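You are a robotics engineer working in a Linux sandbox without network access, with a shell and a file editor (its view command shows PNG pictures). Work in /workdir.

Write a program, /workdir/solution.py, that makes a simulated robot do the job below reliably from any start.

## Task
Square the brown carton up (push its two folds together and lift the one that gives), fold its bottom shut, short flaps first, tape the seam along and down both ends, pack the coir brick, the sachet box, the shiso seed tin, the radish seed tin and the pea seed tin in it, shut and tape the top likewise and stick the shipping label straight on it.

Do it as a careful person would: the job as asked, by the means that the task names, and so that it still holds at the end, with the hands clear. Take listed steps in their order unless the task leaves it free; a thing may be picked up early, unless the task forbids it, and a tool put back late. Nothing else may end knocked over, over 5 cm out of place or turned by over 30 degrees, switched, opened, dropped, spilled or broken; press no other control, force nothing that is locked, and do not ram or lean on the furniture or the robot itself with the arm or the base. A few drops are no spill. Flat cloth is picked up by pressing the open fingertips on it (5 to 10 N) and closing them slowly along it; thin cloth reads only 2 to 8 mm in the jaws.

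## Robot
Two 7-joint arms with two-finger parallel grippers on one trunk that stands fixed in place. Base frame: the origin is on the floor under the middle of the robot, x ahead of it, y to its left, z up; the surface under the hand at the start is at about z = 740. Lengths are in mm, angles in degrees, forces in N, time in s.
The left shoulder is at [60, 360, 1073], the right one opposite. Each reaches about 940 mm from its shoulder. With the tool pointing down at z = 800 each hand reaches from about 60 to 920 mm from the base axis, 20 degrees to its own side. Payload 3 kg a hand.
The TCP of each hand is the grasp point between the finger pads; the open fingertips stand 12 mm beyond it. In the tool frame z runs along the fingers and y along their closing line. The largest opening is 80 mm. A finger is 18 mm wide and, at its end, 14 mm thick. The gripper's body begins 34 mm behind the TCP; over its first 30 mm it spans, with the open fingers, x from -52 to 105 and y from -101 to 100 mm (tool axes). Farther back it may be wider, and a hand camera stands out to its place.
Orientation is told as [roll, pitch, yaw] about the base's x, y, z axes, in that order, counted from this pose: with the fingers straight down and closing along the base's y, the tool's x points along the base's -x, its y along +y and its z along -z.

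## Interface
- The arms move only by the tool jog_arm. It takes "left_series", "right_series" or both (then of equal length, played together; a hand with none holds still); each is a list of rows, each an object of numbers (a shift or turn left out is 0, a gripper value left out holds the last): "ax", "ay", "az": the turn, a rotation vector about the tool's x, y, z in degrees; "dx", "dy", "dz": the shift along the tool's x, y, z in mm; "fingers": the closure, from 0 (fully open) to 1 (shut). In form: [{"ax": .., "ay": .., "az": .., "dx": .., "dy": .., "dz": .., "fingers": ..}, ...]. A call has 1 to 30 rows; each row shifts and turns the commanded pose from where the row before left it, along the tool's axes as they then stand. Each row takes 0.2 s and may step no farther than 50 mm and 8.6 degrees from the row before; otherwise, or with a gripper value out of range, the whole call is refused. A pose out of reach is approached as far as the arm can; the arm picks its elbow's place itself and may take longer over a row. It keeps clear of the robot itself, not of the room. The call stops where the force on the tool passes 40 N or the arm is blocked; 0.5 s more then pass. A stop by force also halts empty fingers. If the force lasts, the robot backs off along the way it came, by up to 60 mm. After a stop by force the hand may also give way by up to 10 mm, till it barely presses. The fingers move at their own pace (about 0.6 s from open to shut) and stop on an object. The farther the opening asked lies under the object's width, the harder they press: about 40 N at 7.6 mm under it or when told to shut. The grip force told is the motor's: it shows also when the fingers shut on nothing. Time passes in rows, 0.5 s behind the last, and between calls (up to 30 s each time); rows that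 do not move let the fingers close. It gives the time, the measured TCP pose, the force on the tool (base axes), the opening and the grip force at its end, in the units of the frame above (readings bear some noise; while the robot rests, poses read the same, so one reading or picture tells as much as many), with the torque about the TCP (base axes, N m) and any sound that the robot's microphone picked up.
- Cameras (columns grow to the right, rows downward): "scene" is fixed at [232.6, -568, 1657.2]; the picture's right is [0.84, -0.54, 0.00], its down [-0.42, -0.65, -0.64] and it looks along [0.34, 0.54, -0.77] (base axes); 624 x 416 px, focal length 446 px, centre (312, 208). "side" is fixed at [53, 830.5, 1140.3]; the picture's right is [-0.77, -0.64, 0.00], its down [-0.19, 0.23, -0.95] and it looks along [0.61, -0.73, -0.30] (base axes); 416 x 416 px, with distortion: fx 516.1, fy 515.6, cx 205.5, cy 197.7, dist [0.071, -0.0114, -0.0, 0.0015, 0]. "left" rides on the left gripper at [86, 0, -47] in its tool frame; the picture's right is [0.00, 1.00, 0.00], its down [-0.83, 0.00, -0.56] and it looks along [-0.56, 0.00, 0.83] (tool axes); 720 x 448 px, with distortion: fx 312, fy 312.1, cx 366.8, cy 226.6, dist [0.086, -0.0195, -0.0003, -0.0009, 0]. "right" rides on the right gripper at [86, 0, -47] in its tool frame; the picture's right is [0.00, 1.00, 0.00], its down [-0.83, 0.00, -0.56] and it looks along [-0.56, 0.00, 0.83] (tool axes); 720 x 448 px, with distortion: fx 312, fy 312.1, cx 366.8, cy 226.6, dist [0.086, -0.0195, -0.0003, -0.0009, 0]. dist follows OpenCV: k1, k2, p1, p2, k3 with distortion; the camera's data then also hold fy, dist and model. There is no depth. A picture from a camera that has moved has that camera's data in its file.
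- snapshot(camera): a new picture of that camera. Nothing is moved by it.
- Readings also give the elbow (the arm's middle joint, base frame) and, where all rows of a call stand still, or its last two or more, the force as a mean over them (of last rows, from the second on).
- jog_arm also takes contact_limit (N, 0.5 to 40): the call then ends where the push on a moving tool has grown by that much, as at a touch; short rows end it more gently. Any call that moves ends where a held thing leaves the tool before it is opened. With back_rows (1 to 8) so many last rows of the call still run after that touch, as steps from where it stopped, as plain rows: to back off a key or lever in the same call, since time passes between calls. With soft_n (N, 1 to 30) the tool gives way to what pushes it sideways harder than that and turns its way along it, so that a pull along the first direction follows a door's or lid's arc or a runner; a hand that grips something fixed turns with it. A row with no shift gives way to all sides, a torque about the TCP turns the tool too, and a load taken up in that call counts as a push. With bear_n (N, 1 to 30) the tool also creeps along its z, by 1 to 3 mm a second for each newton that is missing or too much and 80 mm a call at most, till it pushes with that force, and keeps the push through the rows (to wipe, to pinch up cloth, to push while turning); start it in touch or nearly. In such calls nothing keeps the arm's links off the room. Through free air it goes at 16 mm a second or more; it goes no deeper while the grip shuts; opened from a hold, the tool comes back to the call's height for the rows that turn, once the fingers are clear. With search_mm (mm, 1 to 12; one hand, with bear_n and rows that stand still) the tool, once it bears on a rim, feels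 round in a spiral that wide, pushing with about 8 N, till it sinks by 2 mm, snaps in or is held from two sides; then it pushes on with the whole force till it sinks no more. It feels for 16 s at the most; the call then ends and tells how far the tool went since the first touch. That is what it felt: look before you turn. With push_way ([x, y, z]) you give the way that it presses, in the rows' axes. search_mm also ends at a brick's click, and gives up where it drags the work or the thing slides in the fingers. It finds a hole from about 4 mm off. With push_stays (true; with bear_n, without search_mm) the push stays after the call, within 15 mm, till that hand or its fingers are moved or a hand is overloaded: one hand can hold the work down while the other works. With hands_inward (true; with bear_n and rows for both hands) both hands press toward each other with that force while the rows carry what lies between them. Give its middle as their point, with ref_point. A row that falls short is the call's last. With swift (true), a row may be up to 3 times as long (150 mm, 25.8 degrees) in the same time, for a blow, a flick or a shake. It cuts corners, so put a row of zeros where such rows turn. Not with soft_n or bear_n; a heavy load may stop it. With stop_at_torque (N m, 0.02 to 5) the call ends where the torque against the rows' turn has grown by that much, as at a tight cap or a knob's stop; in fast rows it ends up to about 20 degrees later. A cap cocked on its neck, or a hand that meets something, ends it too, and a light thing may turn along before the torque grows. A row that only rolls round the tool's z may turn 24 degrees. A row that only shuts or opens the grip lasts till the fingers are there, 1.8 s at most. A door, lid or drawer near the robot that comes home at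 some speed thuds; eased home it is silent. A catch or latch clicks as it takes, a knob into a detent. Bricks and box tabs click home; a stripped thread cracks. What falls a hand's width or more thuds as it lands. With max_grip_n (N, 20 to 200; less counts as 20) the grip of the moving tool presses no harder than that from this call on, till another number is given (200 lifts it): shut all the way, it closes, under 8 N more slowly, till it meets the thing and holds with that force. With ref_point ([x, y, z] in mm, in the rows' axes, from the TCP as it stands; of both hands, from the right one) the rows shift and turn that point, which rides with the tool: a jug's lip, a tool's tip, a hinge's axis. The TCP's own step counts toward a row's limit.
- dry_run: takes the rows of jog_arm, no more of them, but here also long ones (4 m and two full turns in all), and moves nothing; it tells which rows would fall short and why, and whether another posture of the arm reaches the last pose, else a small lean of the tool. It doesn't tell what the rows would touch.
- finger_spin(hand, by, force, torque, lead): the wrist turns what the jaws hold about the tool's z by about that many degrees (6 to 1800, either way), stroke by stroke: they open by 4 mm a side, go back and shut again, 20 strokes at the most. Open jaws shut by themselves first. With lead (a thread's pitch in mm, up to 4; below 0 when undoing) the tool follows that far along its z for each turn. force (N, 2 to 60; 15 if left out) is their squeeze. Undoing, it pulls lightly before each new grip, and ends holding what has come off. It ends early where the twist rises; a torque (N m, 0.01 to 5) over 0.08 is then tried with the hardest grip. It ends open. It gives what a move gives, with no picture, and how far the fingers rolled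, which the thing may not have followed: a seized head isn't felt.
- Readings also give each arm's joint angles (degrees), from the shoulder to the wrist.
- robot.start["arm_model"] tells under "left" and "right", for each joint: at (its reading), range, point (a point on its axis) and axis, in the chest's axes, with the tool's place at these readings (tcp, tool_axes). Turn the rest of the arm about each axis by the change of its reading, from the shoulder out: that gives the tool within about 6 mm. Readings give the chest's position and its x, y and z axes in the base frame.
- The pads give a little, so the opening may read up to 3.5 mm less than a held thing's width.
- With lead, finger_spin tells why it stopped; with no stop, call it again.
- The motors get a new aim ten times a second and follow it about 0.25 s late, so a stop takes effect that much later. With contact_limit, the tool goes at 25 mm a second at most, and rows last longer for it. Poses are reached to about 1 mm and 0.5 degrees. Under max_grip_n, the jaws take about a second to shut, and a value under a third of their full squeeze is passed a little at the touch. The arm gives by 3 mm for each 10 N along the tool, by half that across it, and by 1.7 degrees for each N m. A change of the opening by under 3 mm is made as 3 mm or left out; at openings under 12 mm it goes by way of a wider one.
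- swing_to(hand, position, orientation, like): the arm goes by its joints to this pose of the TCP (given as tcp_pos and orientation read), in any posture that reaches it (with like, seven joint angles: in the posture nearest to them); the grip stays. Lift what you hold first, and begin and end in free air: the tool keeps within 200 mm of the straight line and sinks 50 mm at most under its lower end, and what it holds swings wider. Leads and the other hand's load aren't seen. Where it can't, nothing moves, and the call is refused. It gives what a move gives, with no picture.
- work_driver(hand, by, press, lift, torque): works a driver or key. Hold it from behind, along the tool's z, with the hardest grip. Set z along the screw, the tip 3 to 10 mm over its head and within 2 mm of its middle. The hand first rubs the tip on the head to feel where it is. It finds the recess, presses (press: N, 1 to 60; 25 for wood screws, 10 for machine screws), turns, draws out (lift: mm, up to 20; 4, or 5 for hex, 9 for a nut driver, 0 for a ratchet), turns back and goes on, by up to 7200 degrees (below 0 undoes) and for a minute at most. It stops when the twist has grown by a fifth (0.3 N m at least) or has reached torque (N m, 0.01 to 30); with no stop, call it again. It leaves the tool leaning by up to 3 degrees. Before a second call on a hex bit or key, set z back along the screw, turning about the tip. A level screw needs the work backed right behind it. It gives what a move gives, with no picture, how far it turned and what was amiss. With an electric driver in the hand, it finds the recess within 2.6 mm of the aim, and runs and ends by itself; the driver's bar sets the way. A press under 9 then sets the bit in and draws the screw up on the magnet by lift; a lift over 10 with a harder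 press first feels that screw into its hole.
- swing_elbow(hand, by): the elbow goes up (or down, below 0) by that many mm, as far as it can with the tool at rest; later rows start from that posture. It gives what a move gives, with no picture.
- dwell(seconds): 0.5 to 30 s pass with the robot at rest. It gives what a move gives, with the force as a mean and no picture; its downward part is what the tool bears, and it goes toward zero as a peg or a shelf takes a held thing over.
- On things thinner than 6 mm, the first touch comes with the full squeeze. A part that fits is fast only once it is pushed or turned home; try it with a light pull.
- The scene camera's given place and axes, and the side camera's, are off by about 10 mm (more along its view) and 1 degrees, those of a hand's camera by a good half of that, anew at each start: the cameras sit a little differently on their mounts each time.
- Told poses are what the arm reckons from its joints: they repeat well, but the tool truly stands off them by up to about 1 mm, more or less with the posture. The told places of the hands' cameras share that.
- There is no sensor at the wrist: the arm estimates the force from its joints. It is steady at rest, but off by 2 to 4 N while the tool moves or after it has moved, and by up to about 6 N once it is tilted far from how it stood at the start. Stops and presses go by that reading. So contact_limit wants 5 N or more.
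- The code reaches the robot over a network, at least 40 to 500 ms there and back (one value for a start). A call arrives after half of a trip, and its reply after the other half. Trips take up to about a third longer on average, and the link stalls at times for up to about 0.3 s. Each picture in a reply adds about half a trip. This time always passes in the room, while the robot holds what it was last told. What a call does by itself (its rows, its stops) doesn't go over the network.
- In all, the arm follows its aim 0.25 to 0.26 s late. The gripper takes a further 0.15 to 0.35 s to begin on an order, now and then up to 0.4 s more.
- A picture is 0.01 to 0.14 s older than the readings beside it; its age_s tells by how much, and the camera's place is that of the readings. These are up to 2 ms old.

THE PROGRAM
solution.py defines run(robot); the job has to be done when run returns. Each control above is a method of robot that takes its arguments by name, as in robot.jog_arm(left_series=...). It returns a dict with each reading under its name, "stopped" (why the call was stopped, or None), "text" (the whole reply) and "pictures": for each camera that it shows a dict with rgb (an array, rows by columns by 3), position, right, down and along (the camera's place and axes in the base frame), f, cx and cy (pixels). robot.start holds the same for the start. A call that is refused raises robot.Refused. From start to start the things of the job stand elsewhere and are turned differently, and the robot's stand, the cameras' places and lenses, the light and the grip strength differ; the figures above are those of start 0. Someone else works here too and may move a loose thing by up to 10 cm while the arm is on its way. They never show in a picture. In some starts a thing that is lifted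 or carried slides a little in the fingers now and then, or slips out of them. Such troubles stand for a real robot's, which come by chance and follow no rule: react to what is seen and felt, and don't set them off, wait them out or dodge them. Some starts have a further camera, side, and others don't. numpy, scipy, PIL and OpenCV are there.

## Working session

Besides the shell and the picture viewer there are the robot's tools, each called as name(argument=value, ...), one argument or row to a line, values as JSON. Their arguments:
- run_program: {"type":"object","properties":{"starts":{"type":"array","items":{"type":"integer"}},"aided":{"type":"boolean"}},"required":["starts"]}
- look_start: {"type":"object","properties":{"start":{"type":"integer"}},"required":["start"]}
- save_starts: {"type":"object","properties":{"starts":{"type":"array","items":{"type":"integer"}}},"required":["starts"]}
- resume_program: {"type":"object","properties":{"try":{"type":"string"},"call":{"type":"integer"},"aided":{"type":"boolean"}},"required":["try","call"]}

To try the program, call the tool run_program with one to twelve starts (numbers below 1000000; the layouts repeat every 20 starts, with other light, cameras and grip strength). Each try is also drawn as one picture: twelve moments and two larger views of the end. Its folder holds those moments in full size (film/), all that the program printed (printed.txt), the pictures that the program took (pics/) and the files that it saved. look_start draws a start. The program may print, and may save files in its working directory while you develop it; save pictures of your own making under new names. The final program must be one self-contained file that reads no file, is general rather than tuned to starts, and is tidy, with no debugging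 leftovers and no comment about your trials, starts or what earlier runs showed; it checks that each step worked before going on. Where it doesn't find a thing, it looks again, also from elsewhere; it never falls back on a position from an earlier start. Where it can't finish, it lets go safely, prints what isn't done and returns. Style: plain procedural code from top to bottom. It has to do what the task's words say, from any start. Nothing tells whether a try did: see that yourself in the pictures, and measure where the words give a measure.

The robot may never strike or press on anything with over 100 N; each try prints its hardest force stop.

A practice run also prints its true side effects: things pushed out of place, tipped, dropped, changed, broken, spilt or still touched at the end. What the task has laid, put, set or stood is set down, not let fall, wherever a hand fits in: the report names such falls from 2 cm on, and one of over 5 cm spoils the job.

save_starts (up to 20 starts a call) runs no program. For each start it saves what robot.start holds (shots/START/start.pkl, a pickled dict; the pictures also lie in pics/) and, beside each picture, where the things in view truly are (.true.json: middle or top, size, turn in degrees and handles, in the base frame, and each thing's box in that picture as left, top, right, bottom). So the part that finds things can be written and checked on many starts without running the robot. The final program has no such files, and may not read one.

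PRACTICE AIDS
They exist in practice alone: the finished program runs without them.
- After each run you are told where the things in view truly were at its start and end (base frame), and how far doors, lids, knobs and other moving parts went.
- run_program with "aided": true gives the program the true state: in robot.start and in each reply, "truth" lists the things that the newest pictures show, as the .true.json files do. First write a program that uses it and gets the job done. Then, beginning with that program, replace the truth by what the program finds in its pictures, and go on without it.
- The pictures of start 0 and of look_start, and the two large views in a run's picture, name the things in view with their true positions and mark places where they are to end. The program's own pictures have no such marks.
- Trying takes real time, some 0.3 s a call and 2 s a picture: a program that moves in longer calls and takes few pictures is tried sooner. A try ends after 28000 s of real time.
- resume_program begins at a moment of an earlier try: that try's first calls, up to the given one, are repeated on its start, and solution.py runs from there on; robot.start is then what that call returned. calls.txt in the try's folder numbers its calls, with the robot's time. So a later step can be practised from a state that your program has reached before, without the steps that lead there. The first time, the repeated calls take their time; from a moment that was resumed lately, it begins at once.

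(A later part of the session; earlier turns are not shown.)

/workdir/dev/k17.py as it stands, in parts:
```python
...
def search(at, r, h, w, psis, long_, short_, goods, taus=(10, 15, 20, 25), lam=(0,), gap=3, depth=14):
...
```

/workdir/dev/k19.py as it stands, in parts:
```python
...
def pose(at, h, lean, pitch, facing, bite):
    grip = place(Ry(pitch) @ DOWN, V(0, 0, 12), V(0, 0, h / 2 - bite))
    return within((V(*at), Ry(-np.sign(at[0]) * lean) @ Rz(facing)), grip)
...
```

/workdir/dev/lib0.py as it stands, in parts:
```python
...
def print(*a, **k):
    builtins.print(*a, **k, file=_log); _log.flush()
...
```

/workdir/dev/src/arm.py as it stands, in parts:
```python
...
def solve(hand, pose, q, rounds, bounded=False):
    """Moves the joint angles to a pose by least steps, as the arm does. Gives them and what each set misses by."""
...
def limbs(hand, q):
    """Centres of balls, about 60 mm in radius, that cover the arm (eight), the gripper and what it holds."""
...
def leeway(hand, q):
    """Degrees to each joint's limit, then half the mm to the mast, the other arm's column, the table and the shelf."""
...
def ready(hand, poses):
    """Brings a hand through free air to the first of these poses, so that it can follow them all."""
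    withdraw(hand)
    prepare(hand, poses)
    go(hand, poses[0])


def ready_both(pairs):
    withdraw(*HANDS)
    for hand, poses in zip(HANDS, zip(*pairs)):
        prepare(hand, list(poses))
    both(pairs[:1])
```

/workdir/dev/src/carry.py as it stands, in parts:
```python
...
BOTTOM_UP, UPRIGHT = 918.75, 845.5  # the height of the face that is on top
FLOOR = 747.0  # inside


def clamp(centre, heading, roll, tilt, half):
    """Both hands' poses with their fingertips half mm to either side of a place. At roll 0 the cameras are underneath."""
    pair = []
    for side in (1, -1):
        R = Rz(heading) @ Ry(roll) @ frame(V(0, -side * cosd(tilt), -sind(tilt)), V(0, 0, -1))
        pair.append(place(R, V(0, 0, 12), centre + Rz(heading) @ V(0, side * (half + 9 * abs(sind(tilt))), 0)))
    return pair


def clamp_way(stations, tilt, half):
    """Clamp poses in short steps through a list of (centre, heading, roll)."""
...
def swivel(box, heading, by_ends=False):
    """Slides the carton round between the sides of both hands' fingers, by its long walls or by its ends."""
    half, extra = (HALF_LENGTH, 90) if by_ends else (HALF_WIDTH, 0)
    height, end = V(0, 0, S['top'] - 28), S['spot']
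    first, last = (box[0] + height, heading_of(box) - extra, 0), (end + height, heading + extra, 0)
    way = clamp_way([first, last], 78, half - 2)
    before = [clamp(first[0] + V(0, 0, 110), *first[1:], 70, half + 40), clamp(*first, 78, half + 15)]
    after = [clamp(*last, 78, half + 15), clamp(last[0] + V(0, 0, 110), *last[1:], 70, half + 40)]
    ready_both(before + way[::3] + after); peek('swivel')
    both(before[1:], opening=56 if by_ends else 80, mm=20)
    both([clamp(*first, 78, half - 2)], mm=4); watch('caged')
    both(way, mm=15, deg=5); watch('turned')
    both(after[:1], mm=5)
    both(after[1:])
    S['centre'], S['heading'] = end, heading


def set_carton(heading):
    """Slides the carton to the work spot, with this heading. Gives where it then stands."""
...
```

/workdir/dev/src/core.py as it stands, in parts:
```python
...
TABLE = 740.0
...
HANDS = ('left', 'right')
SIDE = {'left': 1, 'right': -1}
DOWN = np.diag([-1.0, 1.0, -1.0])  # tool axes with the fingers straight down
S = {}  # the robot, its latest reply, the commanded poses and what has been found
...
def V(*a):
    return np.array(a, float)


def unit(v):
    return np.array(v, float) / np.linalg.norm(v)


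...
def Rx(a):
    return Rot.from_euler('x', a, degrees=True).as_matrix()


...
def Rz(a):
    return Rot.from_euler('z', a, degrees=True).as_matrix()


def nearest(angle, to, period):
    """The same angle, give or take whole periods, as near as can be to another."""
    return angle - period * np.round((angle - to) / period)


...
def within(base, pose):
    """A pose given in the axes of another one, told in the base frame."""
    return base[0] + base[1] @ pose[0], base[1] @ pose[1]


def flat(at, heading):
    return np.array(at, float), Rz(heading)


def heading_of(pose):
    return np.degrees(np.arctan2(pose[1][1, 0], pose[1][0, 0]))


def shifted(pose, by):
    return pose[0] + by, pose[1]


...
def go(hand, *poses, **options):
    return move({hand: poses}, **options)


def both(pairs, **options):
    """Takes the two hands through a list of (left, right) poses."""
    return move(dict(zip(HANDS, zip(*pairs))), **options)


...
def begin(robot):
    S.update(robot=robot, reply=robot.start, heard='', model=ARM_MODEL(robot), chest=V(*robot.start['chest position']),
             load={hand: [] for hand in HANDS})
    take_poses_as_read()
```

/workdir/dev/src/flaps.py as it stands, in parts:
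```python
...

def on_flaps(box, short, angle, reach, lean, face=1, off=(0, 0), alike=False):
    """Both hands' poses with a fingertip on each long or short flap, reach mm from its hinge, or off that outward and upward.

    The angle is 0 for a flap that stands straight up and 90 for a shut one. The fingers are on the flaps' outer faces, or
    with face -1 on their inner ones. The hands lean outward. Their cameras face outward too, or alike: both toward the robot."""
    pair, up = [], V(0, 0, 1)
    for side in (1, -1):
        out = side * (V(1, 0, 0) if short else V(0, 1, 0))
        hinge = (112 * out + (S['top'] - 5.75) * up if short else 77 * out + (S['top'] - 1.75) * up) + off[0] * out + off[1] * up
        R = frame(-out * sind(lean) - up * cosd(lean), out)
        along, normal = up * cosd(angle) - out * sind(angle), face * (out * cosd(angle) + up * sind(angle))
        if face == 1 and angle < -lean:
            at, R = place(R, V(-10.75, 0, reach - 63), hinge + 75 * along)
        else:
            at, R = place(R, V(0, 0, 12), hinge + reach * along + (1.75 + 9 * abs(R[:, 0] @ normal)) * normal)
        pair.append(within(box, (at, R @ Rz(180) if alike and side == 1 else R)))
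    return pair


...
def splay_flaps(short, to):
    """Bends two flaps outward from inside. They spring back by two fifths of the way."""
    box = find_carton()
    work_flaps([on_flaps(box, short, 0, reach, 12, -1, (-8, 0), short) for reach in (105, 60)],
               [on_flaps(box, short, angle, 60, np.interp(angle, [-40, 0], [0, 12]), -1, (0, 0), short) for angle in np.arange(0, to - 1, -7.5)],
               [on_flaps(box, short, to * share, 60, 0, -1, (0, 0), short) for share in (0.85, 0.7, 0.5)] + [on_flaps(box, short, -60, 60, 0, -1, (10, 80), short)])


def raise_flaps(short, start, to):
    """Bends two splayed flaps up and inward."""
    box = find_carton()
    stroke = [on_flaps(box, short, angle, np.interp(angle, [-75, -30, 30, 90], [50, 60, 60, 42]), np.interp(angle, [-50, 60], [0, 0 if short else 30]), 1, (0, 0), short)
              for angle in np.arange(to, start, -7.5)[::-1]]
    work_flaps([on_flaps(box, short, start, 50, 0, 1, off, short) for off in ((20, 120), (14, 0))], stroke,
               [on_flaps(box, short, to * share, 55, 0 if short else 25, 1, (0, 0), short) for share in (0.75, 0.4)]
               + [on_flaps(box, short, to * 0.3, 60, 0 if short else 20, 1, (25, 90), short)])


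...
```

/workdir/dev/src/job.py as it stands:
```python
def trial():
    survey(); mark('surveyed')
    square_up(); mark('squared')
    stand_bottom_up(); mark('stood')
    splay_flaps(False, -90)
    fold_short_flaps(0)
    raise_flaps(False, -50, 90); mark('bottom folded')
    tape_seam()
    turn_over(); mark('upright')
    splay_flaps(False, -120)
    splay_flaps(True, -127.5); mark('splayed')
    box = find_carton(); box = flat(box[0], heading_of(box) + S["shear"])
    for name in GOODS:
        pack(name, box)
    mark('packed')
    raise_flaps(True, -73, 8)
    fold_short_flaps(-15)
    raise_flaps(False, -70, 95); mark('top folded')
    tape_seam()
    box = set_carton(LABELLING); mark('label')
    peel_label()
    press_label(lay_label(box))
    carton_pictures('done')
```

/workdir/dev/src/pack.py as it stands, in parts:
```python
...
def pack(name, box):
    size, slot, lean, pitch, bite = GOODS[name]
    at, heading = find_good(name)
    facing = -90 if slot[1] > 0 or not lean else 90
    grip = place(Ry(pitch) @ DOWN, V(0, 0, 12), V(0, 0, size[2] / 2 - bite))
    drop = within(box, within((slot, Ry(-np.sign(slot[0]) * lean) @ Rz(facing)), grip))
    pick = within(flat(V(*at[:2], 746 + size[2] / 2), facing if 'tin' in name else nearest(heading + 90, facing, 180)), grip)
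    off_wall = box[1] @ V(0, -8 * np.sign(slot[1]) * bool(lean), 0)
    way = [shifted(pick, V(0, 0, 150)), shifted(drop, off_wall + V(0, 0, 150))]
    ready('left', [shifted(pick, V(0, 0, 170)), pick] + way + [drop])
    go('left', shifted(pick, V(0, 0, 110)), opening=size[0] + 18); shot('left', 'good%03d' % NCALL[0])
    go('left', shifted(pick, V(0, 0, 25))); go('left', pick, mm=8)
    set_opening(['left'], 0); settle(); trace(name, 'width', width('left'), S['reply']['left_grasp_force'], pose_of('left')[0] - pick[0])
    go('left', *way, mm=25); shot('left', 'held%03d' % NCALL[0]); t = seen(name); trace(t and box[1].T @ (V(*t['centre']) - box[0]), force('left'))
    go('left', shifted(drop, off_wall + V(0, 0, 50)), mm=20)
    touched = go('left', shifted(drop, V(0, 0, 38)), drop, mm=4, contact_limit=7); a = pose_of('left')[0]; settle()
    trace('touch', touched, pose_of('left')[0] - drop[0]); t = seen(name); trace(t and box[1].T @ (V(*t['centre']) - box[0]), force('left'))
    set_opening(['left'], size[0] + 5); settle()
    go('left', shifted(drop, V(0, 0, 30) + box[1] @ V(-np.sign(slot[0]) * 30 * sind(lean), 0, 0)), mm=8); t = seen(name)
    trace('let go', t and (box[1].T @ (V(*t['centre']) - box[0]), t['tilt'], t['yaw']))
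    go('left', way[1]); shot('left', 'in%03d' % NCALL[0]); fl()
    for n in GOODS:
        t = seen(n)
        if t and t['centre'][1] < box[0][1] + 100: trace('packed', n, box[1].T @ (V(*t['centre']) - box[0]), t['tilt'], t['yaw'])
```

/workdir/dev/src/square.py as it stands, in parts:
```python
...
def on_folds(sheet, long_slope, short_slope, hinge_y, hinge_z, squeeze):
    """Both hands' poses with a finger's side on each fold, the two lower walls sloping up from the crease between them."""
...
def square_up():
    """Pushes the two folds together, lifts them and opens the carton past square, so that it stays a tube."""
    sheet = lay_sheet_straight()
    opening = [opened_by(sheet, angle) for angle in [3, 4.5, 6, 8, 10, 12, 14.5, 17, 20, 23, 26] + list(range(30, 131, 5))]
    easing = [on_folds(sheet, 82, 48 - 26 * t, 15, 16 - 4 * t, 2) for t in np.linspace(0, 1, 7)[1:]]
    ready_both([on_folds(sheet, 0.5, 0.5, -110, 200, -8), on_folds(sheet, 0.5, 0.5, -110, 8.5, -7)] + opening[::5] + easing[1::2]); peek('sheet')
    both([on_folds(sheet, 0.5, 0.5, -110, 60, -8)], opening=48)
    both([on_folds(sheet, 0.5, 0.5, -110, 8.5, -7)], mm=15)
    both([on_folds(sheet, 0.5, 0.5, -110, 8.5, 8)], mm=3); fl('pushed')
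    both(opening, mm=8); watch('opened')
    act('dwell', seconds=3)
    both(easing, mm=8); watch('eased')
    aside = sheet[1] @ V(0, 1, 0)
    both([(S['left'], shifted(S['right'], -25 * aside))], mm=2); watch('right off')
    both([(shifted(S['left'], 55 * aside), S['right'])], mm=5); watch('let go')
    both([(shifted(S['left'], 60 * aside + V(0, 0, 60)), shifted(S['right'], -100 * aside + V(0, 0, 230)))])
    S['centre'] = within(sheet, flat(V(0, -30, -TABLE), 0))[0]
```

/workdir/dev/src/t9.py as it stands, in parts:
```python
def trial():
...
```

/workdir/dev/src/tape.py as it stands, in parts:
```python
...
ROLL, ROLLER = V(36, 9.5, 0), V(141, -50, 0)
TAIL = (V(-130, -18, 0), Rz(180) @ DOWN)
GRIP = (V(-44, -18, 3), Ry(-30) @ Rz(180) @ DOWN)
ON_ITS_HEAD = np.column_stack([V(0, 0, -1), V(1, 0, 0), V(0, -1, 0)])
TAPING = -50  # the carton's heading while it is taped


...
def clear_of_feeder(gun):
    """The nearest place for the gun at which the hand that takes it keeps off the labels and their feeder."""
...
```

```bash
cd /workdir; for s in 22 39 27 33 30 34; do echo "== $s"; tail -22 runs/094_start$s/log.txt | grep -v "^    [~^ ]" | cut -c1-210 | tail -17; done
```

```text
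== 22
sheet #45 t=63 c=[536.0, 74.0, 742.0] yaw -90.0 tilt 0 [2.0]  | FL[ 0.2  0.8 -0.3] FR[ 0.  -2.  -0.3]
ready left direct 15/sh
ready right direct 15/sh
   #52 t=73 ['stops so far: 1, the hardest at 40 N', 'stopped in row 4 (left hand): the force on the tool passed its limit at 40 N (the readings are from after the stop); the commanded pose is now the measured 
  File "solution.py", line 476, in square_up
    both([on_folds(sheet, 0.5, 0.5, -110, 8.5, -7)], mm=15)
  File "solution.py", line 166, in both
    return move(dict(zip(HANDS, zip(*pairs))), **options)
  File "solution.py", line 154, in move
    raise Trouble(reply['stopped'] or 'a hand fell short of its aim')
<run_path>.Trouble: stopped in row 4 (left hand): the force on the tool passed its limit at 40 N (the readings are from after the stop); the commanded pose is now the measured one

TROUBLE stopped in row 4 (left hand): the force on the tool passed its limit at 40 N (the readings are from after the stop); the commanded pose is now the measured one
 qL [-12.  33.  25. 132. -38.  22. -44.] qR [  8.  30.   8. 133. -22.  20. -53.]
 #52 t=73 c=[536.0, 74.0, 742.0] yaw -90.0 tilt 0 [2.0]  | FL[-0.3  0.6  1.6] FR[ 0.3 -0.5  0.2]
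left [536.1 199.5 757.9] [-0.2, 0.0, -90.0]
right [ 535.7 -200.7  757.9] [-0.2, 3.2, 89.8]
== 39
sheet #48 t=55 c=[559.0, 80.0, 742.0] yaw -90.0 tilt 0 [178.0]  | FL[-0.4  3.7  0.4] FR[ 0.3 -0.2  1.5]
ready left direct 24/sh
ready right direct 24/sh
   #55 t=62 ['stops so far: 1, the hardest at 40 N', 'stopped in row 4 (left hand): the force on the tool passed its limit at 40 N (the readings are from after the stop); the commanded pose is now the measured 
  File "solution.py", line 476, in square_up
    both([on_folds(sheet, 0.5, 0.5, -110, 8.5, -7)], mm=15)
  File "solution.py", line 166, in both
    return move(dict(zip(HANDS, zip(*pairs))), **options)
  File "solution.py", line 154, in move
    raise Trouble(reply['stopped'] or 'a hand fell short of its aim')
<run_path>.Trouble: stopped in row 4 (left hand): the force on the tool passed its limit at 40 N (the readings are from after the stop); the commanded pose is now the measured one

TROUBLE stopped in row 4 (left hand): the force on the tool passed its limit at 40 N (the readings are from after the stop); the commanded pose is now the measured one
 qL [-18.  37.  31. 128. -44.  26. -42.] qR [  2.  32.  14. 128. -27.  23. -51.]
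 #55 t=62 c=[559.0, 80.0, 742.0] yaw -90.0 tilt 0 [178.0]  | FL[-0.3 -0.2  3.3] FR[-0.2  0.5  1.3]
left [559.1 206.8 758.2] [0.1, 0.4, -89.9]
right [ 559.4 -194.9  758.8] [-0.1, 3.0, 90.1]
== 27
   plan 0 1 63
   swung [-114.   71.  128.  165.  -63.   69. -127.] -> [-114.   71.  128.  166.  -62.   68. -128.] [ 386. -282. 1033.]
   swung [-100.   86.  126.  161.  -55.   97. -125.] -> [-100.   87.  126.  161.  -55.   98. -125.] [ 330. -290. 1030.]
   #174 t=286 ["right hand out of reach, approached as far as the arm can: row 4 (row 4: the arm would meet the robot's body; short by 26.0 mm and 0.0 degrees)"]
  File "solution.py", line 653, in drag_gun
    go('right', shifted(first, V(0, 0, 50)), opening=44)
  File "solution.py", line 161, in go
    return move({hand: poses}, **options)
  File "solution.py", line 154, in move
    raise Trouble(reply['stopped'] or 'a hand fell short of its aim')
<run_path>.Trouble: a hand fell short of its aim

TROUBLE a hand fell short of its aim
 qL [ -59.  -44.   54.  140.   54.   82. -120.] qR [-122.   38.  120.  174.  -54.   42. -140.]
 #174 t=286 c=[546.0, 87.0, 866.0] yaw 130.0 tilt 90 [92.6] baB=45 frB=47 riB=89 | FL[-0.4 -0.3  1. ] FR[-0.2  1.2  0.1]
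left [ 466.9  267.4 1075.2] [0.0, -20.0, -90.0]
right [ 330.2 -290.4  884.9] [0.3, -0.1, -169.6]
== 33
   plan -2 1 61
   swung [-126.   71.  129.  167.  -59.   66. -140.] -> [-124.   73.  128.  167.  -61.   68. -139.] [ 385. -332. 1028.]
   swung [-115.   84.  128.  163.  -52.   94. -138.] -> [-118.   80.  129.  164.  -50.   91. -141.] [ 330. -340. 1030.]
   #180 t=311 ["right hand out of reach, approached as far as the arm can: row 3 (row 3: the arm would meet the robot's body; short by 20.0 mm and 0.0 degrees)"]
  File "solution.py", line 653, in drag_gun
    go('right', shifted(first, V(0, 0, 50)), opening=44)
  File "solution.py", line 161, in go
    return move({hand: poses}, **options)
  File "solution.py", line 154, in move
    raise Trouble(reply['stopped'] or 'a hand fell short of its aim')
<run_path>.Trouble: a hand fell short of its aim

TROUBLE a hand fell short of its aim
 qL [ -48.  -35.   54.  138.   50.   73. -109.] qR [-132.   55.  121.  174.  -56.   58. -149.]
 #180 t=311 c=[567.0, 22.0, 866.0] yaw 130.0 tilt 90 [92.4] baB=45 frB=46 riB=88 | FL[-0.1 -0.9 -0.3] FR[-0.1 -1.3  0.2]
left [ 481.3  209.7 1074.9] [0.2, -20.0, -90.1]
right [ 327.8 -340.1  918.2] [-0.2, -0.3, -169.9]
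== 30
ready left direct -99/jp
   best -99/jp
ready right direct 34/q4
   #103 t=168 ['left hand out of reach, approached as far as the arm can: row 6 (row 6: the arm would meet the other arm; short by 6.0 mm and 0.0 degrees)']
  File "solution.py", line 425, in ready_both
    both(pairs[:1])
  File "solution.py", line 166, in both
    return move(dict(zip(HANDS, zip(*pairs))), **options)
  File "solution.py", line 154, in move
    raise Trouble(reply['stopped'] or 'a hand fell short of its aim')
<run_path>.Trouble: a hand fell short of its aim

TROUBLE a hand fell short of its aim
 qL [   7.   60.   25.   30.  -17.  105. -160.] qR [ -3.  16.  54. 114. -30.  51.  67.]
 #103 t=168 c=[627.0, 195.0, 866.0] yaw -180.0 tilt 90 [90.7] baB=-49 frB=-50 | FL[-0.1  2.2  1.6] FR[-1.1  2.6  1.2]
left [ 764.   159.4 1034.6] [-0.2, -14.0, -179.9]
right [ 488.3   83.2 1034.9] [-0.1, -14.1, 0.2]
== 34
ready left direct -99/jp
   best -99/jp
ready right direct 16/ms
   #103 t=194 ['left hand out of reach, approached as far as the arm can: row 5 (row 5: the arm is stretched; short by 7.0 mm and 0.0 degrees)']
  File "solution.py", line 425, in ready_both
    both(pairs[:1])
  File "solution.py", line 166, in both
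    return move(dict(zip(HANDS, zip(*pairs))), **options)
  File "solution.py", line 154, in move
    raise Trouble(reply['stopped'] or 'a hand fell short of its aim')
<run_path>.Trouble: a hand fell short of its aim

TROUBLE a hand fell short of its aim
 qL [  16.   62.   24.   26.  -15.  106. -152.] qR [-45. -59.  74. 138.  58.  63.  -5.]
 #103 t=194 c=[597.0, 60.0, 866.0] yaw -180.0 tilt 90 [91.3] baB=-50 frB=-50 | FL[-0.8  0.9  0. ] FR[-0.6  0.8 -0.4]
left [ 732.7   60.1 1034.2] [-0.2, -13.7, -179.8]
right [ 457.7  -89.2 1033.7] [0.0, -14.1, 0.0]
```

```bash
cd /workdir/dev; cat > layouts.py <<'E'
import pickle, glob, re
L = {}
for f in sorted(glob.glob('/workdir/runs/*/sv5r.pkl')):
    s = int(re.search(r'start(\d+)', f).group(1)) % 20
    a = pickle.load(open(f, 'rb')).get('all')
    if a: L[s] = a
pickle.dump(L, open('layouts.pkl', 'wb'))
for s, t in sorted(L.items()):
    g, l, b, c = t['red tape gun'], t['shipping label'], t['picking board'], t['brown carton']
    print(s, 'label', l['centre'][:2], l['yaw'], 'gun', g['centre'][0] - l['centre'][0], g['centre'][1] - l['centre'][1], g['yaw'], 'board', b['centre'][:2], b['yaw'], 'carton', c['centre'][:2], c['yaw'])
E
python3 layouts.py
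cat > kin.py <<'E'
# whole job on a kinematic stand-in: python3 kin.py layouts [NAME=value ...]
import sys, pickle, inspect, os, warnings, collections
os.environ['OMP_NUM_THREADS'] = '1'; warnings.simplefilter('ignore')
from multiprocessing import Pool
def one(arg):
    s, sets = arg
    G = {}
    for f in 'core arm square carry flaps tape pack label job'.split(): exec(compile(open('/workdir/dev/src/%s.py' % f).read(), f, 'exec'), G)
    exec(compile(open('/workdir/dev/kin_stub.py').read(), 'stub', 'exec'), G)
    for a in sets: exec(a, G)
    return G['simulate'](s)
if __name__ == '__main__':
    L = pickle.load(open('/workdir/dev/layouts.pkl', 'rb'))
    ss = sorted(L) if sys.argv[1] == 'all' else eval('[%s]' % sys.argv[1])
    with Pool(2) as p:
        for out in p.imap(one, [(s, sys.argv[2:]) for s in ss]): print(out, flush=True)
E
cat > kin_stub.py <<'E'
import pickle, inspect, collections
LIMITS = ['q1', 'q2', 'q3', 'q4', 'q5', 'q6', 'q7', 'ms', 'co', 'tb', 'sh', 'jp', 'aa']
START = pickle.load(open('/workdir/shots/0/start.pkl', 'rb'))
ARM_MODEL = lambda robot: START['arm_model']
NCALL = [0]; SHOW = 9; W = {}; LOG = collections.OrderedDict(); COUNT = collections.Counter(); STAGE = ['']
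def nothing(*a, **k): pass
trace = watch = peek = shot = fl = gb = lw = seen = nothing
def mark(tag): STAGE[0] = tag[:7]
def press_on(hand, poses, push): go(hand, poses[6]); return 6
class Fake:
    Refused = ValueError
    def __init__(self):
        self.q = {h: np.array(START[h + '_joint angles'], float) for h in HANDS}
        self.start = START
    def reply(self, text=''):
        r = dict(stopped=None, text=text, clock=0)
        for h in HANDS:
            p, R = self.pose[h]
            r.update({h + '_tcp_pos': p, h + '_orientation': Rot.from_matrix(R @ DOWN).as_euler('xyz', degrees=True), h + '_joint angles': self.q[h], h + '_force': V(0, 0, 0), h + '_gripper_width': 50, h + '_grasp_force': 40})
        return r
    def note(self, hands, miss):
        names = [f.function for f in inspect.stack(0)[2:]]
        who = next(n for n in names if n not in ('act', 'move', 'go', 'both', 'nudge', 'ready', 'ready_both', 'prepare', 'withdraw', 'work_flaps', 'carry', 'swing', '<genexpr>', 'set_opening', 'settle'))
        balls = {h: limbs(h, self.q[h][None])[0] for h in HANDS}
        apart = np.linalg.norm(balls['left'][:8, None] - balls['right'][None, :8], axis=2).min()
        for h in hands:
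            l = np.r_[leeway(h, self.q[h][None])[0], -miss[h] if miss[h] > 3 else 99, (apart - 170) / 2]
            key = (STAGE[0], who, h[0])
            if l.min() < LOG.get(key, (999,))[0]: LOG[key] = (l.min(), LIMITS[l.argmin()])
    def jog_arm(self, **k):
        NCALL[0] += 1
        hands = [h for h in HANDS if h + '_series' in k]
        for i in range(len(k[hands[0] + '_series'])):
            miss = {}
            for h in hands:
                r = k[h + '_series'][i]; p, R = self.pose[h]
                self.pose[h] = p + R @ V(*[r.get(a, 0) for a in ('dx', 'dy', 'dz')]), R @ Rot.from_rotvec(np.radians([r.get(a, 0) for a in ('ax', 'ay', 'az')])).as_matrix()
                q, m = solve(h, self.pose[h], self.q[h][None], 3); self.q[h], miss[h] = q[0], m[0]
            if i % 3 == 0 or i == len(k[hands[0] + '_series']) - 1: self.note(hands, miss)
        return self.reply()
    def swing_to(self, hand, position, orientation, like):
        COUNT[hand] += 1; self.q[hand] = np.array(like)
        self.pose[hand] = V(*position), Rot.from_euler('xyz', orientation, degrees=True).as_matrix() @ DOWN
        return self.reply()
    def dwell(self, seconds): return self.reply()
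def carton_pictures(tag):
    ready_both([[(S['centre'] + V(-20, 230 * SIDE[hand], 1075), Rx(-20 * SIDE[hand]) @ Rz(-90 * SIDE[hand]) @ DOWN) for hand in HANDS]])
def find_sheet():
    carton_pictures(''); c = W['brown carton']
    if W.get('dragged'): return flat(V(S['spot'][0], within(S['gun'], flat(ROLL, 0))[0][1] + 347, TABLE), 0)
    W['dragged'] = True
    return flat(V(*c['centre'][:2], TABLE), nearest(c['yaw'] + 90, 0, 180))
def find_tube():
    carton_pictures(''); return S['centre'] + V(0, 10, 0), 0
def find_carton():
    carton_pictures(''); S['shear'] = 0; S['heading'] = nearest(S['heading'], 0, 180); return flat(S['centre'], S['heading'])
def survey():
    S['shelf'], S['centre'] = 515, V(520, 0, 0)
    ready_both([[(V(380, 330 * SIDE[hand], 1030), DOWN) for hand in HANDS]])
    S['label'] = V(*W['shipping label']['centre']); S['shelf'] = S['label'][0] + 45
    g = W['red tape gun']; S['gun'] = flat(V(*g['centre'][:2], 769), g['yaw'])
    S['spot'] = work_spot()
    c = W['brown carton']; S['centre'] = within(flat(V(*c['centre'][:2], 0), nearest(c['yaw'] + 90, 0, 180)), flat(V(0, -75, 0), 0))[0]
    S['heading'] = 0; S['top'] = BOTTOM_UP
def work_spot():
    return V(np.clip(560, S['label'][0] - 70, S['label'][0] + 15), (clear_of_feeder(S['gun']) or S['gun'])[0][1] + 272, 0)
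def find_gun():
    ready('right', [shifted(within(S['gun'], GRIP), V(0, 0, 250))]); return S['gun']
def find_good(name):
    t = W[name]; return V(*t['centre']), t['yaw']
def cam_pose(cam_pos, target, x):
    along = unit(np.array(target, float) - cam_pos)
    down = -np.array(x, float); down = unit(down - along * down.dot(along))
    C = np.column_stack([np.cross(down, along), down, along])
    Ct = np.column_stack([[0, 1, 0], unit([-0.827, 0, -0.562]), unit([-0.562, 0, 0.827])])
    R = C @ Ct.T
    return (np.array(cam_pos, float) - R @ V(86, 0, -47), R)
def find_label():
    ready('right', [cam_pose(S['label'] + V(-60, 0, 230), S['label'], V(-1, 0, 0))])
    t = W['shipping label']; return flat(V(*t['centre']), nearest(t['yaw'] + 90, 0, 180))
def simulate(s):
    W.update(pickle.load(open('/workdir/dev/layouts.pkl', 'rb'))[s])
    robot = Fake(); begin(robot); robot.pose = {h: S[h] for h in HANDS}
    trial()
    return '%d L%s spot %s swings %s: ' % (s, S['label'][:2].astype(int), S['spot'][:2].astype(int), list(COUNT.values())) + ', '.join('%s/%s/%s %.0f%s' % (*k, *v) for k, v in LOG.items() if v[0] < SHOW)
E
time python3 kin.py 5,10,14,7
```

```text
2 label [523.0, -452.0] -92.0 gun -23.0 162.0 13.0 board [528.0, 362.0] -156.0 carton [405.0, 29.0] -69.0
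5 label [483.0, -409.0] -90.0 gun 15.0 173.0 11.0 board [502.0, 422.0] 74.0 carton [425.0, 116.0] -59.0
7 label [472.0, -400.0] -90.0 gun -17.0 150.0 10.0 board [465.0, 443.0] 73.0 carton [410.0, 105.0] -90.0
10 label [700.0, -362.0] -85.0 gun -80.0 208.0 10.0 board [609.0, 489.0] 100.0 carton [648.0, 204.0] -78.0
13 label [487.0, -461.0] -95.0 gun -32.0 161.0 10.0 board [471.0, 361.0] 31.0 carton [401.0, 47.0] -98.0
14 label [672.0, -456.0] -99.0 gun -74.0 167.0 10.0 board [625.0, 401.0] 29.0 carton [580.0, 84.0] -65.0
19 label [572.0, -450.0] -90.0 gun -44.0 166.0 14.0 board [574.0, 374.0] 41.0 carton [481.0, 60.0] -89.0
5 L[ 483 -409] spot [498  56] swings [46, 63]: surveye/lay_sheet_straight/l -2aa, surveye/lay_sheet_straight/r -2aa, stood/carton_pictures/l -10aa, stood/carton_pictures/r -10aa, stood/splay_flaps/l 7aa, stood/splay_flaps/r 7aa, stood/fold_short_flaps/l -39aa, stood/fold_short_flaps/r -39aa, stood/raise_flaps/l 5sh, stood/raise_flaps/r 5sh, bottom /tape_half/r -10q6, round/carton_pictures/l 8q2, round/tape_half/r -12q6, upright/splay_flaps/l -50aa, upright/splay_flaps/r -50aa, splayed/carton_pictures/l -21aa, splayed/carton_pictures/r -21aa, splayed/pack/l -7jp, packed/carton_pictures/l -29aa, packed/carton_pictures/r -29aa, packed/raise_flaps/l -57aa, packed/raise_flaps/r -57aa, packed/fold_short_flaps/l -35aa, packed/fold_short_flaps/r -35aa, top fol/tape_half/r -12q6
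10 L[ 700 -362] spot [630 118] swings [26, 15]: surveye/lay_sheet_straight/l -2aa, surveye/lay_sheet_straight/r -2aa, stood/carton_pictures/l -34q4, stood/carton_pictures/r -9aa, stood/splay_flaps/l 7aa, stood/splay_flaps/r 7aa, stood/fold_short_flaps/l -39aa, stood/fold_short_flaps/r -39aa, bottom /tape_half/r -7q6, round/tape_half/r -7q6, taped/carton_pictures/l -4jp, taped/swivel/l -1aa, taped/swivel/r -1aa, upright/splay_flaps/l -71aa, upright/splay_flaps/r -71aa, splayed/carton_pictures/l -26aa, splayed/carton_pictures/r -26aa, packed/carton_pictures/l -34q4, packed/carton_pictures/r -13aa, packed/raise_flaps/l -161jp, packed/raise_flaps/r -39aa, packed/fold_short_flaps/l -43aa, packed/fold_short_flaps/r -43aa, top fol/tape_half/r -9jp, up/lay_label/l -8jp
14 L[ 672 -456] spot [602 -17] swings [23, 11]: surveye/lay_sheet_straight/l -2aa, surveye/lay_sheet_straight/r -2aa, stood/carton_pictures/l -39q4, stood/carton_pictures/r 4aa, stood/splay_flaps/l 7aa, stood/splay_flaps/r 7aa, stood/fold_short_flaps/l -175jp, stood/fold_short_flaps/r -27aa, taped/swivel/l -5jp, upright/splay_flaps/l -34q1, upright/splay_flaps/r -1aa, splayed/carton_pictures/l -24q1, packed/carton_pictures/l -36q4, packed/raise_flaps/l -342jp, packed/raise_flaps/r -26aa, packed/fold_short_flaps/l -182jp, packed/fold_short_flaps/r -19aa
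7 L[ 472 -400] spot [487  38] swings [58, 69]: surveye/lay_sheet_straight/l -2aa, surveye/lay_sheet_straight/r -2aa, stood/carton_pictures/l -9aa, stood/carton_pictures/r -9aa, stood/splay_flaps/l 7aa, stood/splay_flaps/r 7aa, stood/fold_short_flaps/l -38aa, stood/fold_short_flaps/r -38aa, stood/raise_flaps/l 5sh, stood/raise_flaps/r 5sh, bottom /find_gun/r 5q4, bottom /drag_gun/r 3q4, bottom /hold_shut/r 5q4, bottom /tape_half/r 3q4, bottom /roll_tape/r 7q6, half/swivel/r 6ms, round/carton_pictures/l 6q2, round/find_gun/r 3q7, round/hold_shut/r 3q7, round/tape_half/r -38q1, round/roll_tape/r 7q6, upright/splay_flaps/l -51aa, upright/splay_flaps/r -51aa, splayed/carton_pictures/l -20aa, splayed/carton_pictures/r -20aa, packed/carton_pictures/l -47aa, packed/carton_pictures/r -47aa, packed/raise_flaps/l -77aa, packed/raise_flaps/r -77aa, packed/fold_short_flaps/l -37aa, packed/fold_short_flaps/r -37aa, top fol/find_gun/r 5q4, top fol/hold_shut/r 5q4, top fol/tape_half/r -16q6, label/peel_label/r 7q4
real	1m9.966s
user	1m43.742s
sys	0m5.415s
```

```bash
cd /workdir/dev/src; python3 - <<'E'
import re
def sub(f, a, b, n=1):
    s = open(f).read(); assert a in s, (f, a); open(f, 'w').write(s.replace(a, b) if n == 0 else s.replace(a, b, n))
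sub('square.py', "    both([on_folds(sheet, 0.5, 0.5, -110, 60, -8)], opening=48)\n    both([on_folds(sheet, 0.5, 0.5, -110, 8.5, -7)], mm=15)\n",
 "    both([on_folds(sheet, 0.5, 0.5, -110, up, -8) for up in (60, 22)], opening=48)\n    both([on_folds(sheet, 0.5, 0.5, -110, 8.5, -7)], mm=2.5)\n")
sub('flaps.py', ", off=(0, 0), alike=False):", ", off=(0, 0)):")
sub('flaps.py', " The hands lean outward. Their cameras face outward too, or alike: both toward the robot.", " The hands lean outward, and their cameras face outward.")
sub('flaps.py', "side * (V(1, 0, 0) if short", "side * (V(-1, 0, 0) if short")
sub('flaps.py', "within(box, (at, R @ Rz(180) if alike and side == 1 else R))", "within(box, (at, R))")
sub('flaps.py', ", (0, 0), short)", ")", 0)
sub('flaps.py', "), short)", "))", 0)
sub('flaps.py', ", off, short)", ", off)", 0)
sub('tape.py', "TAIL = (V(-130, -18, 0), Rz(180) @ DOWN)", "TAIL = (V(-130, -18, 0), DOWN)")
sub('tape.py', "TAPING = -50  # the carton's heading while it is taped\n", "")
sub('tape.py', "TAPING", "WORKING", 0)
sub('carry.py', "FLOOR = 747.0  # inside\n", "WORKING = -50  # the carton's heading while it is folded, packed and taped: both hands reach all its sides\n")
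sub('carry.py', """    height, end = V(0, 0, S['top'] - 28), S['spot']
""", """    tilt, depth = (55, 14) if S['flaps up'] else (78, 28)
    height, end = V(0, 0, S['top'] - depth), S['spot']
""")
sub('carry.py', "clamp_way([first, last], 78, half - 2)", "clamp_way([first, last], tilt, half - 2)")
sub('carry.py', ", 70, half + 40)", ", tilt - 8, half + 40)", 0)
sub('carry.py', ", 78, half", ", tilt, half", 0)
sub('job.py', "    splay_flaps(False, -90)", "    S['flaps up'] = True; set_carton(WORKING); S['flaps up'] = False\n    splay_flaps(False, -90)")
sub('job.py', "    splay_flaps(False, -120)", "    S['flaps up'] = True; set_carton(WORKING); S['flaps up'] = False\n    splay_flaps(False, -120)")
sub('job.py', 'heading_of(box) + S["shear"])', 'heading_of(box) + S["shear"] + 180)')
sub('pack.py', "    pick = within(flat(V(*at[:2], 746 + size[2] / 2), facing if 'tin' in name else nearest(heading + 90, facing, 180)), grip)",
 "    yaw = nearest(heading_of(box) + facing, 0, 360)\n    pick = within(flat(V(*at[:2], 746 + size[2] / 2), np.clip(yaw, -80, 80) if 'tin' in name else nearest(heading + 90, yaw / 2, 180)), grip)")
sub('../kin_stub.py', "apart = np.linalg.norm(balls['left'][:8, None] - balls['right'][None, :8], axis=2).min()",
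 "apart = np.linalg.norm(balls['left'][:8, None] - balls['right'][None, :8], axis=2); apart[5:, 5:] = 999; apart = apart.min()")
sub('../kin_stub.py', "np.clip(560, S['label'][0] - 70", "np.clip(550, S['label'][0] - 100")
sub('aid.py', "np.clip(560, S['label'][0] - 70", "np.clip(550, S['label'][0] - 100")
E
cat flaps.py | sed -n 25,55p; cd ..; time python3 kin.py all
```

```text
    ready_both(before + stroke[::3] + after); peek('flaps')
    both(before[1:], opening=0, mm=15)
    both(stroke, mm=8); watch('pushed')
    act('dwell', seconds=3)
    both(after, mm=15)


def splay_flaps(short, to):
    """Bends two flaps outward from inside. They spring back by two fifths of the way."""
    box = find_carton()
    work_flaps([on_flaps(box, short, 0, reach, 12, -1, (-8, 0)) for reach in (105, 60)],
               [on_flaps(box, short, angle, 60, np.interp(angle, [-40, 0], [0, 12]), -1) for angle in np.arange(0, to - 1, -7.5)],
               [on_flaps(box, short, to * share, 60, 0, -1) for share in (0.85, 0.7, 0.5)] + [on_flaps(box, short, -60, 60, 0, -1, (10, 80))])


def raise_flaps(short, start, to):
    """Bends two splayed flaps up and inward."""
    box = find_carton()
    stroke = [on_flaps(box, short, angle, np.interp(angle, [-75, -30, 30, 90], [50, 60, 60, 42]), np.interp(angle, [-50, 60], [0, 0 if short else 30]), 1)
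              for angle in np.arange(to, start, -7.5)[::-1]]
    work_flaps([on_flaps(box, short, start, 50, 0, 1, off) for off in ((20, 120), (14, 0))], stroke,
               [on_flaps(box, short, to * share, 55, 0 if short else 25, 1) for share in (0.75, 0.4)]
               + [on_flaps(box, short, to * 0.3, 60, 0 if short else 20, 1, (25, 90))])


def fold_short_flaps(start):
    """Folds the short flaps far into the carton, so that they spring back no farther than level."""
    box = find_carton()
    stroke = [on_flaps(box, True, angle, np.interp(angle, [30, 90, 150], [60, 44, 35]), 14) for angle in np.arange(155, start - 1, -7.75)[::-1]]
    work_flaps([on_flaps(box, True, start, 60, 14, 1, off) for off in ((12, 50), (12, 0))], stroke,
               stroke[-2:-12:-3] + [on_flaps(box, True, 70, 50, 14, 1, (10, 90))])
2 L[ 523 -452] spot [538  -2] swings [41, 65]: stood/raise_flaps/l 2sh, bottom /carton_pictures/l 8sh, bottom /drag_gun/r 9q4, half/swivel/l 8aa, half/swivel/r 8aa, round/tape_half/r 8q4, round/roll_tape/r 7q6, taped/swivel/l 4aa, taped/swivel/r 4aa, upright/carton_pictures/r 7q4, upright/splay_flaps/l -7aa, upright/splay_flaps/r -7aa, top fol/tape_half/r 8q4, top fol/roll_tape/r 7q6, up/lay_label/r -6jp
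5 L[ 483 -409] spot [498  56] swings [36, 65]: stood/raise_flaps/l 2sh, bottom /carton_pictures/l 8sh, half/swivel/l -11aa, half/swivel/r -11aa, round/carton_pictures/l 9q4, round/roll_tape/r 0q6, upright/carton_pictures/r 3q4, top fol/roll_tape/r 0q6
7 L[ 472 -400] spot [487  38] swings [38, 76]: stood/raise_flaps/l 2sh, bottom /carton_pictures/l 8sh, bottom /find_gun/r 5q4, bottom /drag_gun/r 3q4, bottom /hold_shut/r 5q4, bottom /tape_half/r 3q4, bottom /roll_tape/r 7q6, half/swivel/r 7q4, round/carton_pictures/l 8q4, round/find_gun/r 3q4, round/hold_shut/r 3q4, round/tape_half/r -1q6, round/roll_tape/r 7q6, upright/carton_pictures/r 0q4, upright/splay_flaps/l -12aa, upright/splay_flaps/r -12aa, top fol/find_gun/r 5q4, top fol/hold_shut/r 5q4, top fol/tape_half/r -38q1, label/peel_label/r 7q4
10 L[ 700 -362] spot [600 118] swings [9, 14]: stood/splay_flaps/l -1aa, stood/splay_flaps/r -1aa, stood/raise_flaps/l 3sh, bottom /carton_pictures/l 8sh, bottom /tape_half/r -7q6, round/tape_half/r -3jp, round/roll_tape/r -0q6, upright/swivel/r -3jp, upright/splay_flaps/l -17aa, upright/splay_flaps/r -17aa, packed/raise_flaps/l 2aa, packed/raise_flaps/r 2aa, top fol/tape_half/r -9jp
13 L[ 487 -461] spot [502 -20] swings [29, 62]: surveye/carton_pictures/l 7aa, surveye/carton_pictures/r 7aa, surveye/lay_sheet_straight/l -36aa, surveye/lay_sheet_straight/r -36aa, surveye/square_up/l -15aa, surveye/square_up/r -15aa, stood/swivel/r 8q5, stood/splay_flaps/l -4aa, stood/splay_flaps/r -4aa, stood/raise_flaps/l 2sh, bottom /carton_pictures/l 8sh, bottom /find_gun/r 4q4, bottom /drag_gun/r 1q4, bottom /hold_shut/r 4q4, bottom /tape_half/r 2q4, bottom /press_on/r 8q2, bottom /roll_tape/r 6q2, half/carton_pictures/l -4jp, half/swivel/r 5q4, round/find_gun/r 3q4, round/hold_shut/r 3q4, round/tape_half/r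 1q2, round/press_on/r 2q2, round/roll_tape/r -1q6, taped/swivel/l -4jp, upright/carton_pictures/r 0q4, upright/swivel/r 8q2, splayed/pack/l -27jp, top fol/find_gun/r 4q4, top fol/hold_shut/r 4q4, top fol/tape_half/r 1q4, top fol/roll_tape/r 4q6
14 L[ 672 -456] spot [572 -17] swings [26, 17]: stood/raise_flaps/l 3sh, bottom /carton_pictures/l 8sh, half/carton_pictures/l -5jp, upright/splay_flaps/l 2aa, upright/splay_flaps/r 2aa
19 L[ 572 -450] spot [550  -8] swings [52, 26]: stood/fold_short_flaps/r -4jp, stood/raise_flaps/l 2sh, bottom /carton_pictures/l 8sh, bottom /tape_half/r -27q5, half/swivel/l -4aa, half/swivel/r -4aa, round/roll_tape/r 8q6, upright/splay_flaps/l -3aa, upright/splay_flaps/r -3aa, top fol/roll_tape/r 8q6
real	1m55.321s
user	3m17.397s
sys	0m9.486s
```

```bash
cd /workdir/dev; cat > k21.py <<'E'
exec(open('off2.py').read())
a = limbs('left', V(7, 60, 25, 30, -17, 105, -160)[None])[0]; b = limbs('right', V(-3, 16, 54, 114, -30, 51, 67)[None])[0]
print(np.linalg.norm(a[:8, None] - b[None, :8], axis=2)); print(a[:8], b[:8])
print(S['model']['left']['range'])
for q in ([-122, 38, 120, 174, -54, 42, -140], [-132, 55, 121, 174, -56, 58, -149]):
    print(limbs('right', V(*q)[None])[0] - V(60, -360, 0), leeway('right', V(*q)[None]))
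import glob
for f in sorted(glob.glob('/workdir/runs/09[1-3]*/peek_flaps*l.pkl')):
    r = pickle.load(open(f, 'rb'))['reply']
    a, b = (limbs(h, V(*r[h + '_joint angles'])[None])[0] for h in HANDS)
    d = np.linalg.norm(a[:8, None] - b[None, :8], axis=2); print(f[-30:], d.min().round(), np.unravel_index(d.argmin(), d.shape))
E
python3 k21.py
```

```text
[[667. 670. 589. 513. 446. 392. 359. 348.]
 [663. 642. 550. 460. 374. 296. 239. 225.]
 [679. 645. 549. 454. 360. 270. 198. 183.]
 [708. 662. 565. 468. 372. 278. 203. 188.]
 [749. 692. 597. 502. 408. 318. 249. 237.]
 [800. 735. 642. 551. 463. 379. 320. 311.]
 [851. 782. 693. 606. 523. 447. 397. 388.]
 [834. 781. 688. 598. 510. 427. 384. 356.]]
[[ 212.  324. 1120.]
 [ 364.  288. 1166.]
 [ 457.  263. 1189.]
 [ 549.  239. 1212.]
 [ 641.  215. 1235.]
 [ 734.  191. 1259.]
 [ 822.  161. 1271.]
 [ 801.  161. 1184.]] [[ 129. -330. 1218.]
 [ 197. -300. 1363.]
 [ 250. -225. 1328.]
 [ 302. -150. 1293.]
 [ 355.  -75. 1258.]
 [ 408.   -0. 1223.]
 [ 434.   81. 1264.]
 [ 455.   81. 1176.]]
[[-164.0, 164.0], [-99.0, 99.0], [-164.0, 164.0], [6.0, 174.0], [-164.0, 164.0], [-33.0, 179.0], [-209.0, 119.0]]
[[ -13.  -88. 1210.]
 [ -25. -175. 1347.]
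 [  34. -130. 1283.]
 [  93.  -85. 1219.]
 [ 152.  -41. 1155.]
 [ 212.    4. 1091.]
 [ 268.   72. 1123.]
 [ 268.   71. 1033.]
 [ 277.   16.  953.]
 [ 257.  125.  952.]
 [ 326.   81.  947.]
 [ 267.   70.  918.]] [[ 42.  61.  44.   0. 110.  75.  69. 190. 239. 104. 190.]]
[[ -52. -111. 1181.]
 [-104. -222. 1289.]
 [ -28. -176. 1248.]
 [  49. -130. 1208.]
 [ 126.  -84. 1167.]
 [ 202.  -38. 1126.]
 [ 267.   22. 1160.]
 [ 268.   21. 1070.]
 [ 279.  -33.  990.]
 [ 258.   75.  990.]
 [ 327.   33.  985.]
 [ 269.   21.  955.]] [[ 32.  44.  43.   0. 108.  91.  60. 193. 262. 122. 181.]]Traceback (most recent call last):
  File "/workdir/dev/k21.py", line 10, in <module>
    a, b = (limbs(h, V(*r[h + '_joint angles'])[None])[0] for h in HANDS)
    ^^^^
  File "/workdir/dev/k21.py", line 10, in <genexpr>
    a, b = (limbs(h, V(*r[h + '_joint angles'])[None])[0] for h in HANDS)
                        ~^^^^^^^^^^^^^^^^^^^^^
KeyError: 'left_joint angles'
```

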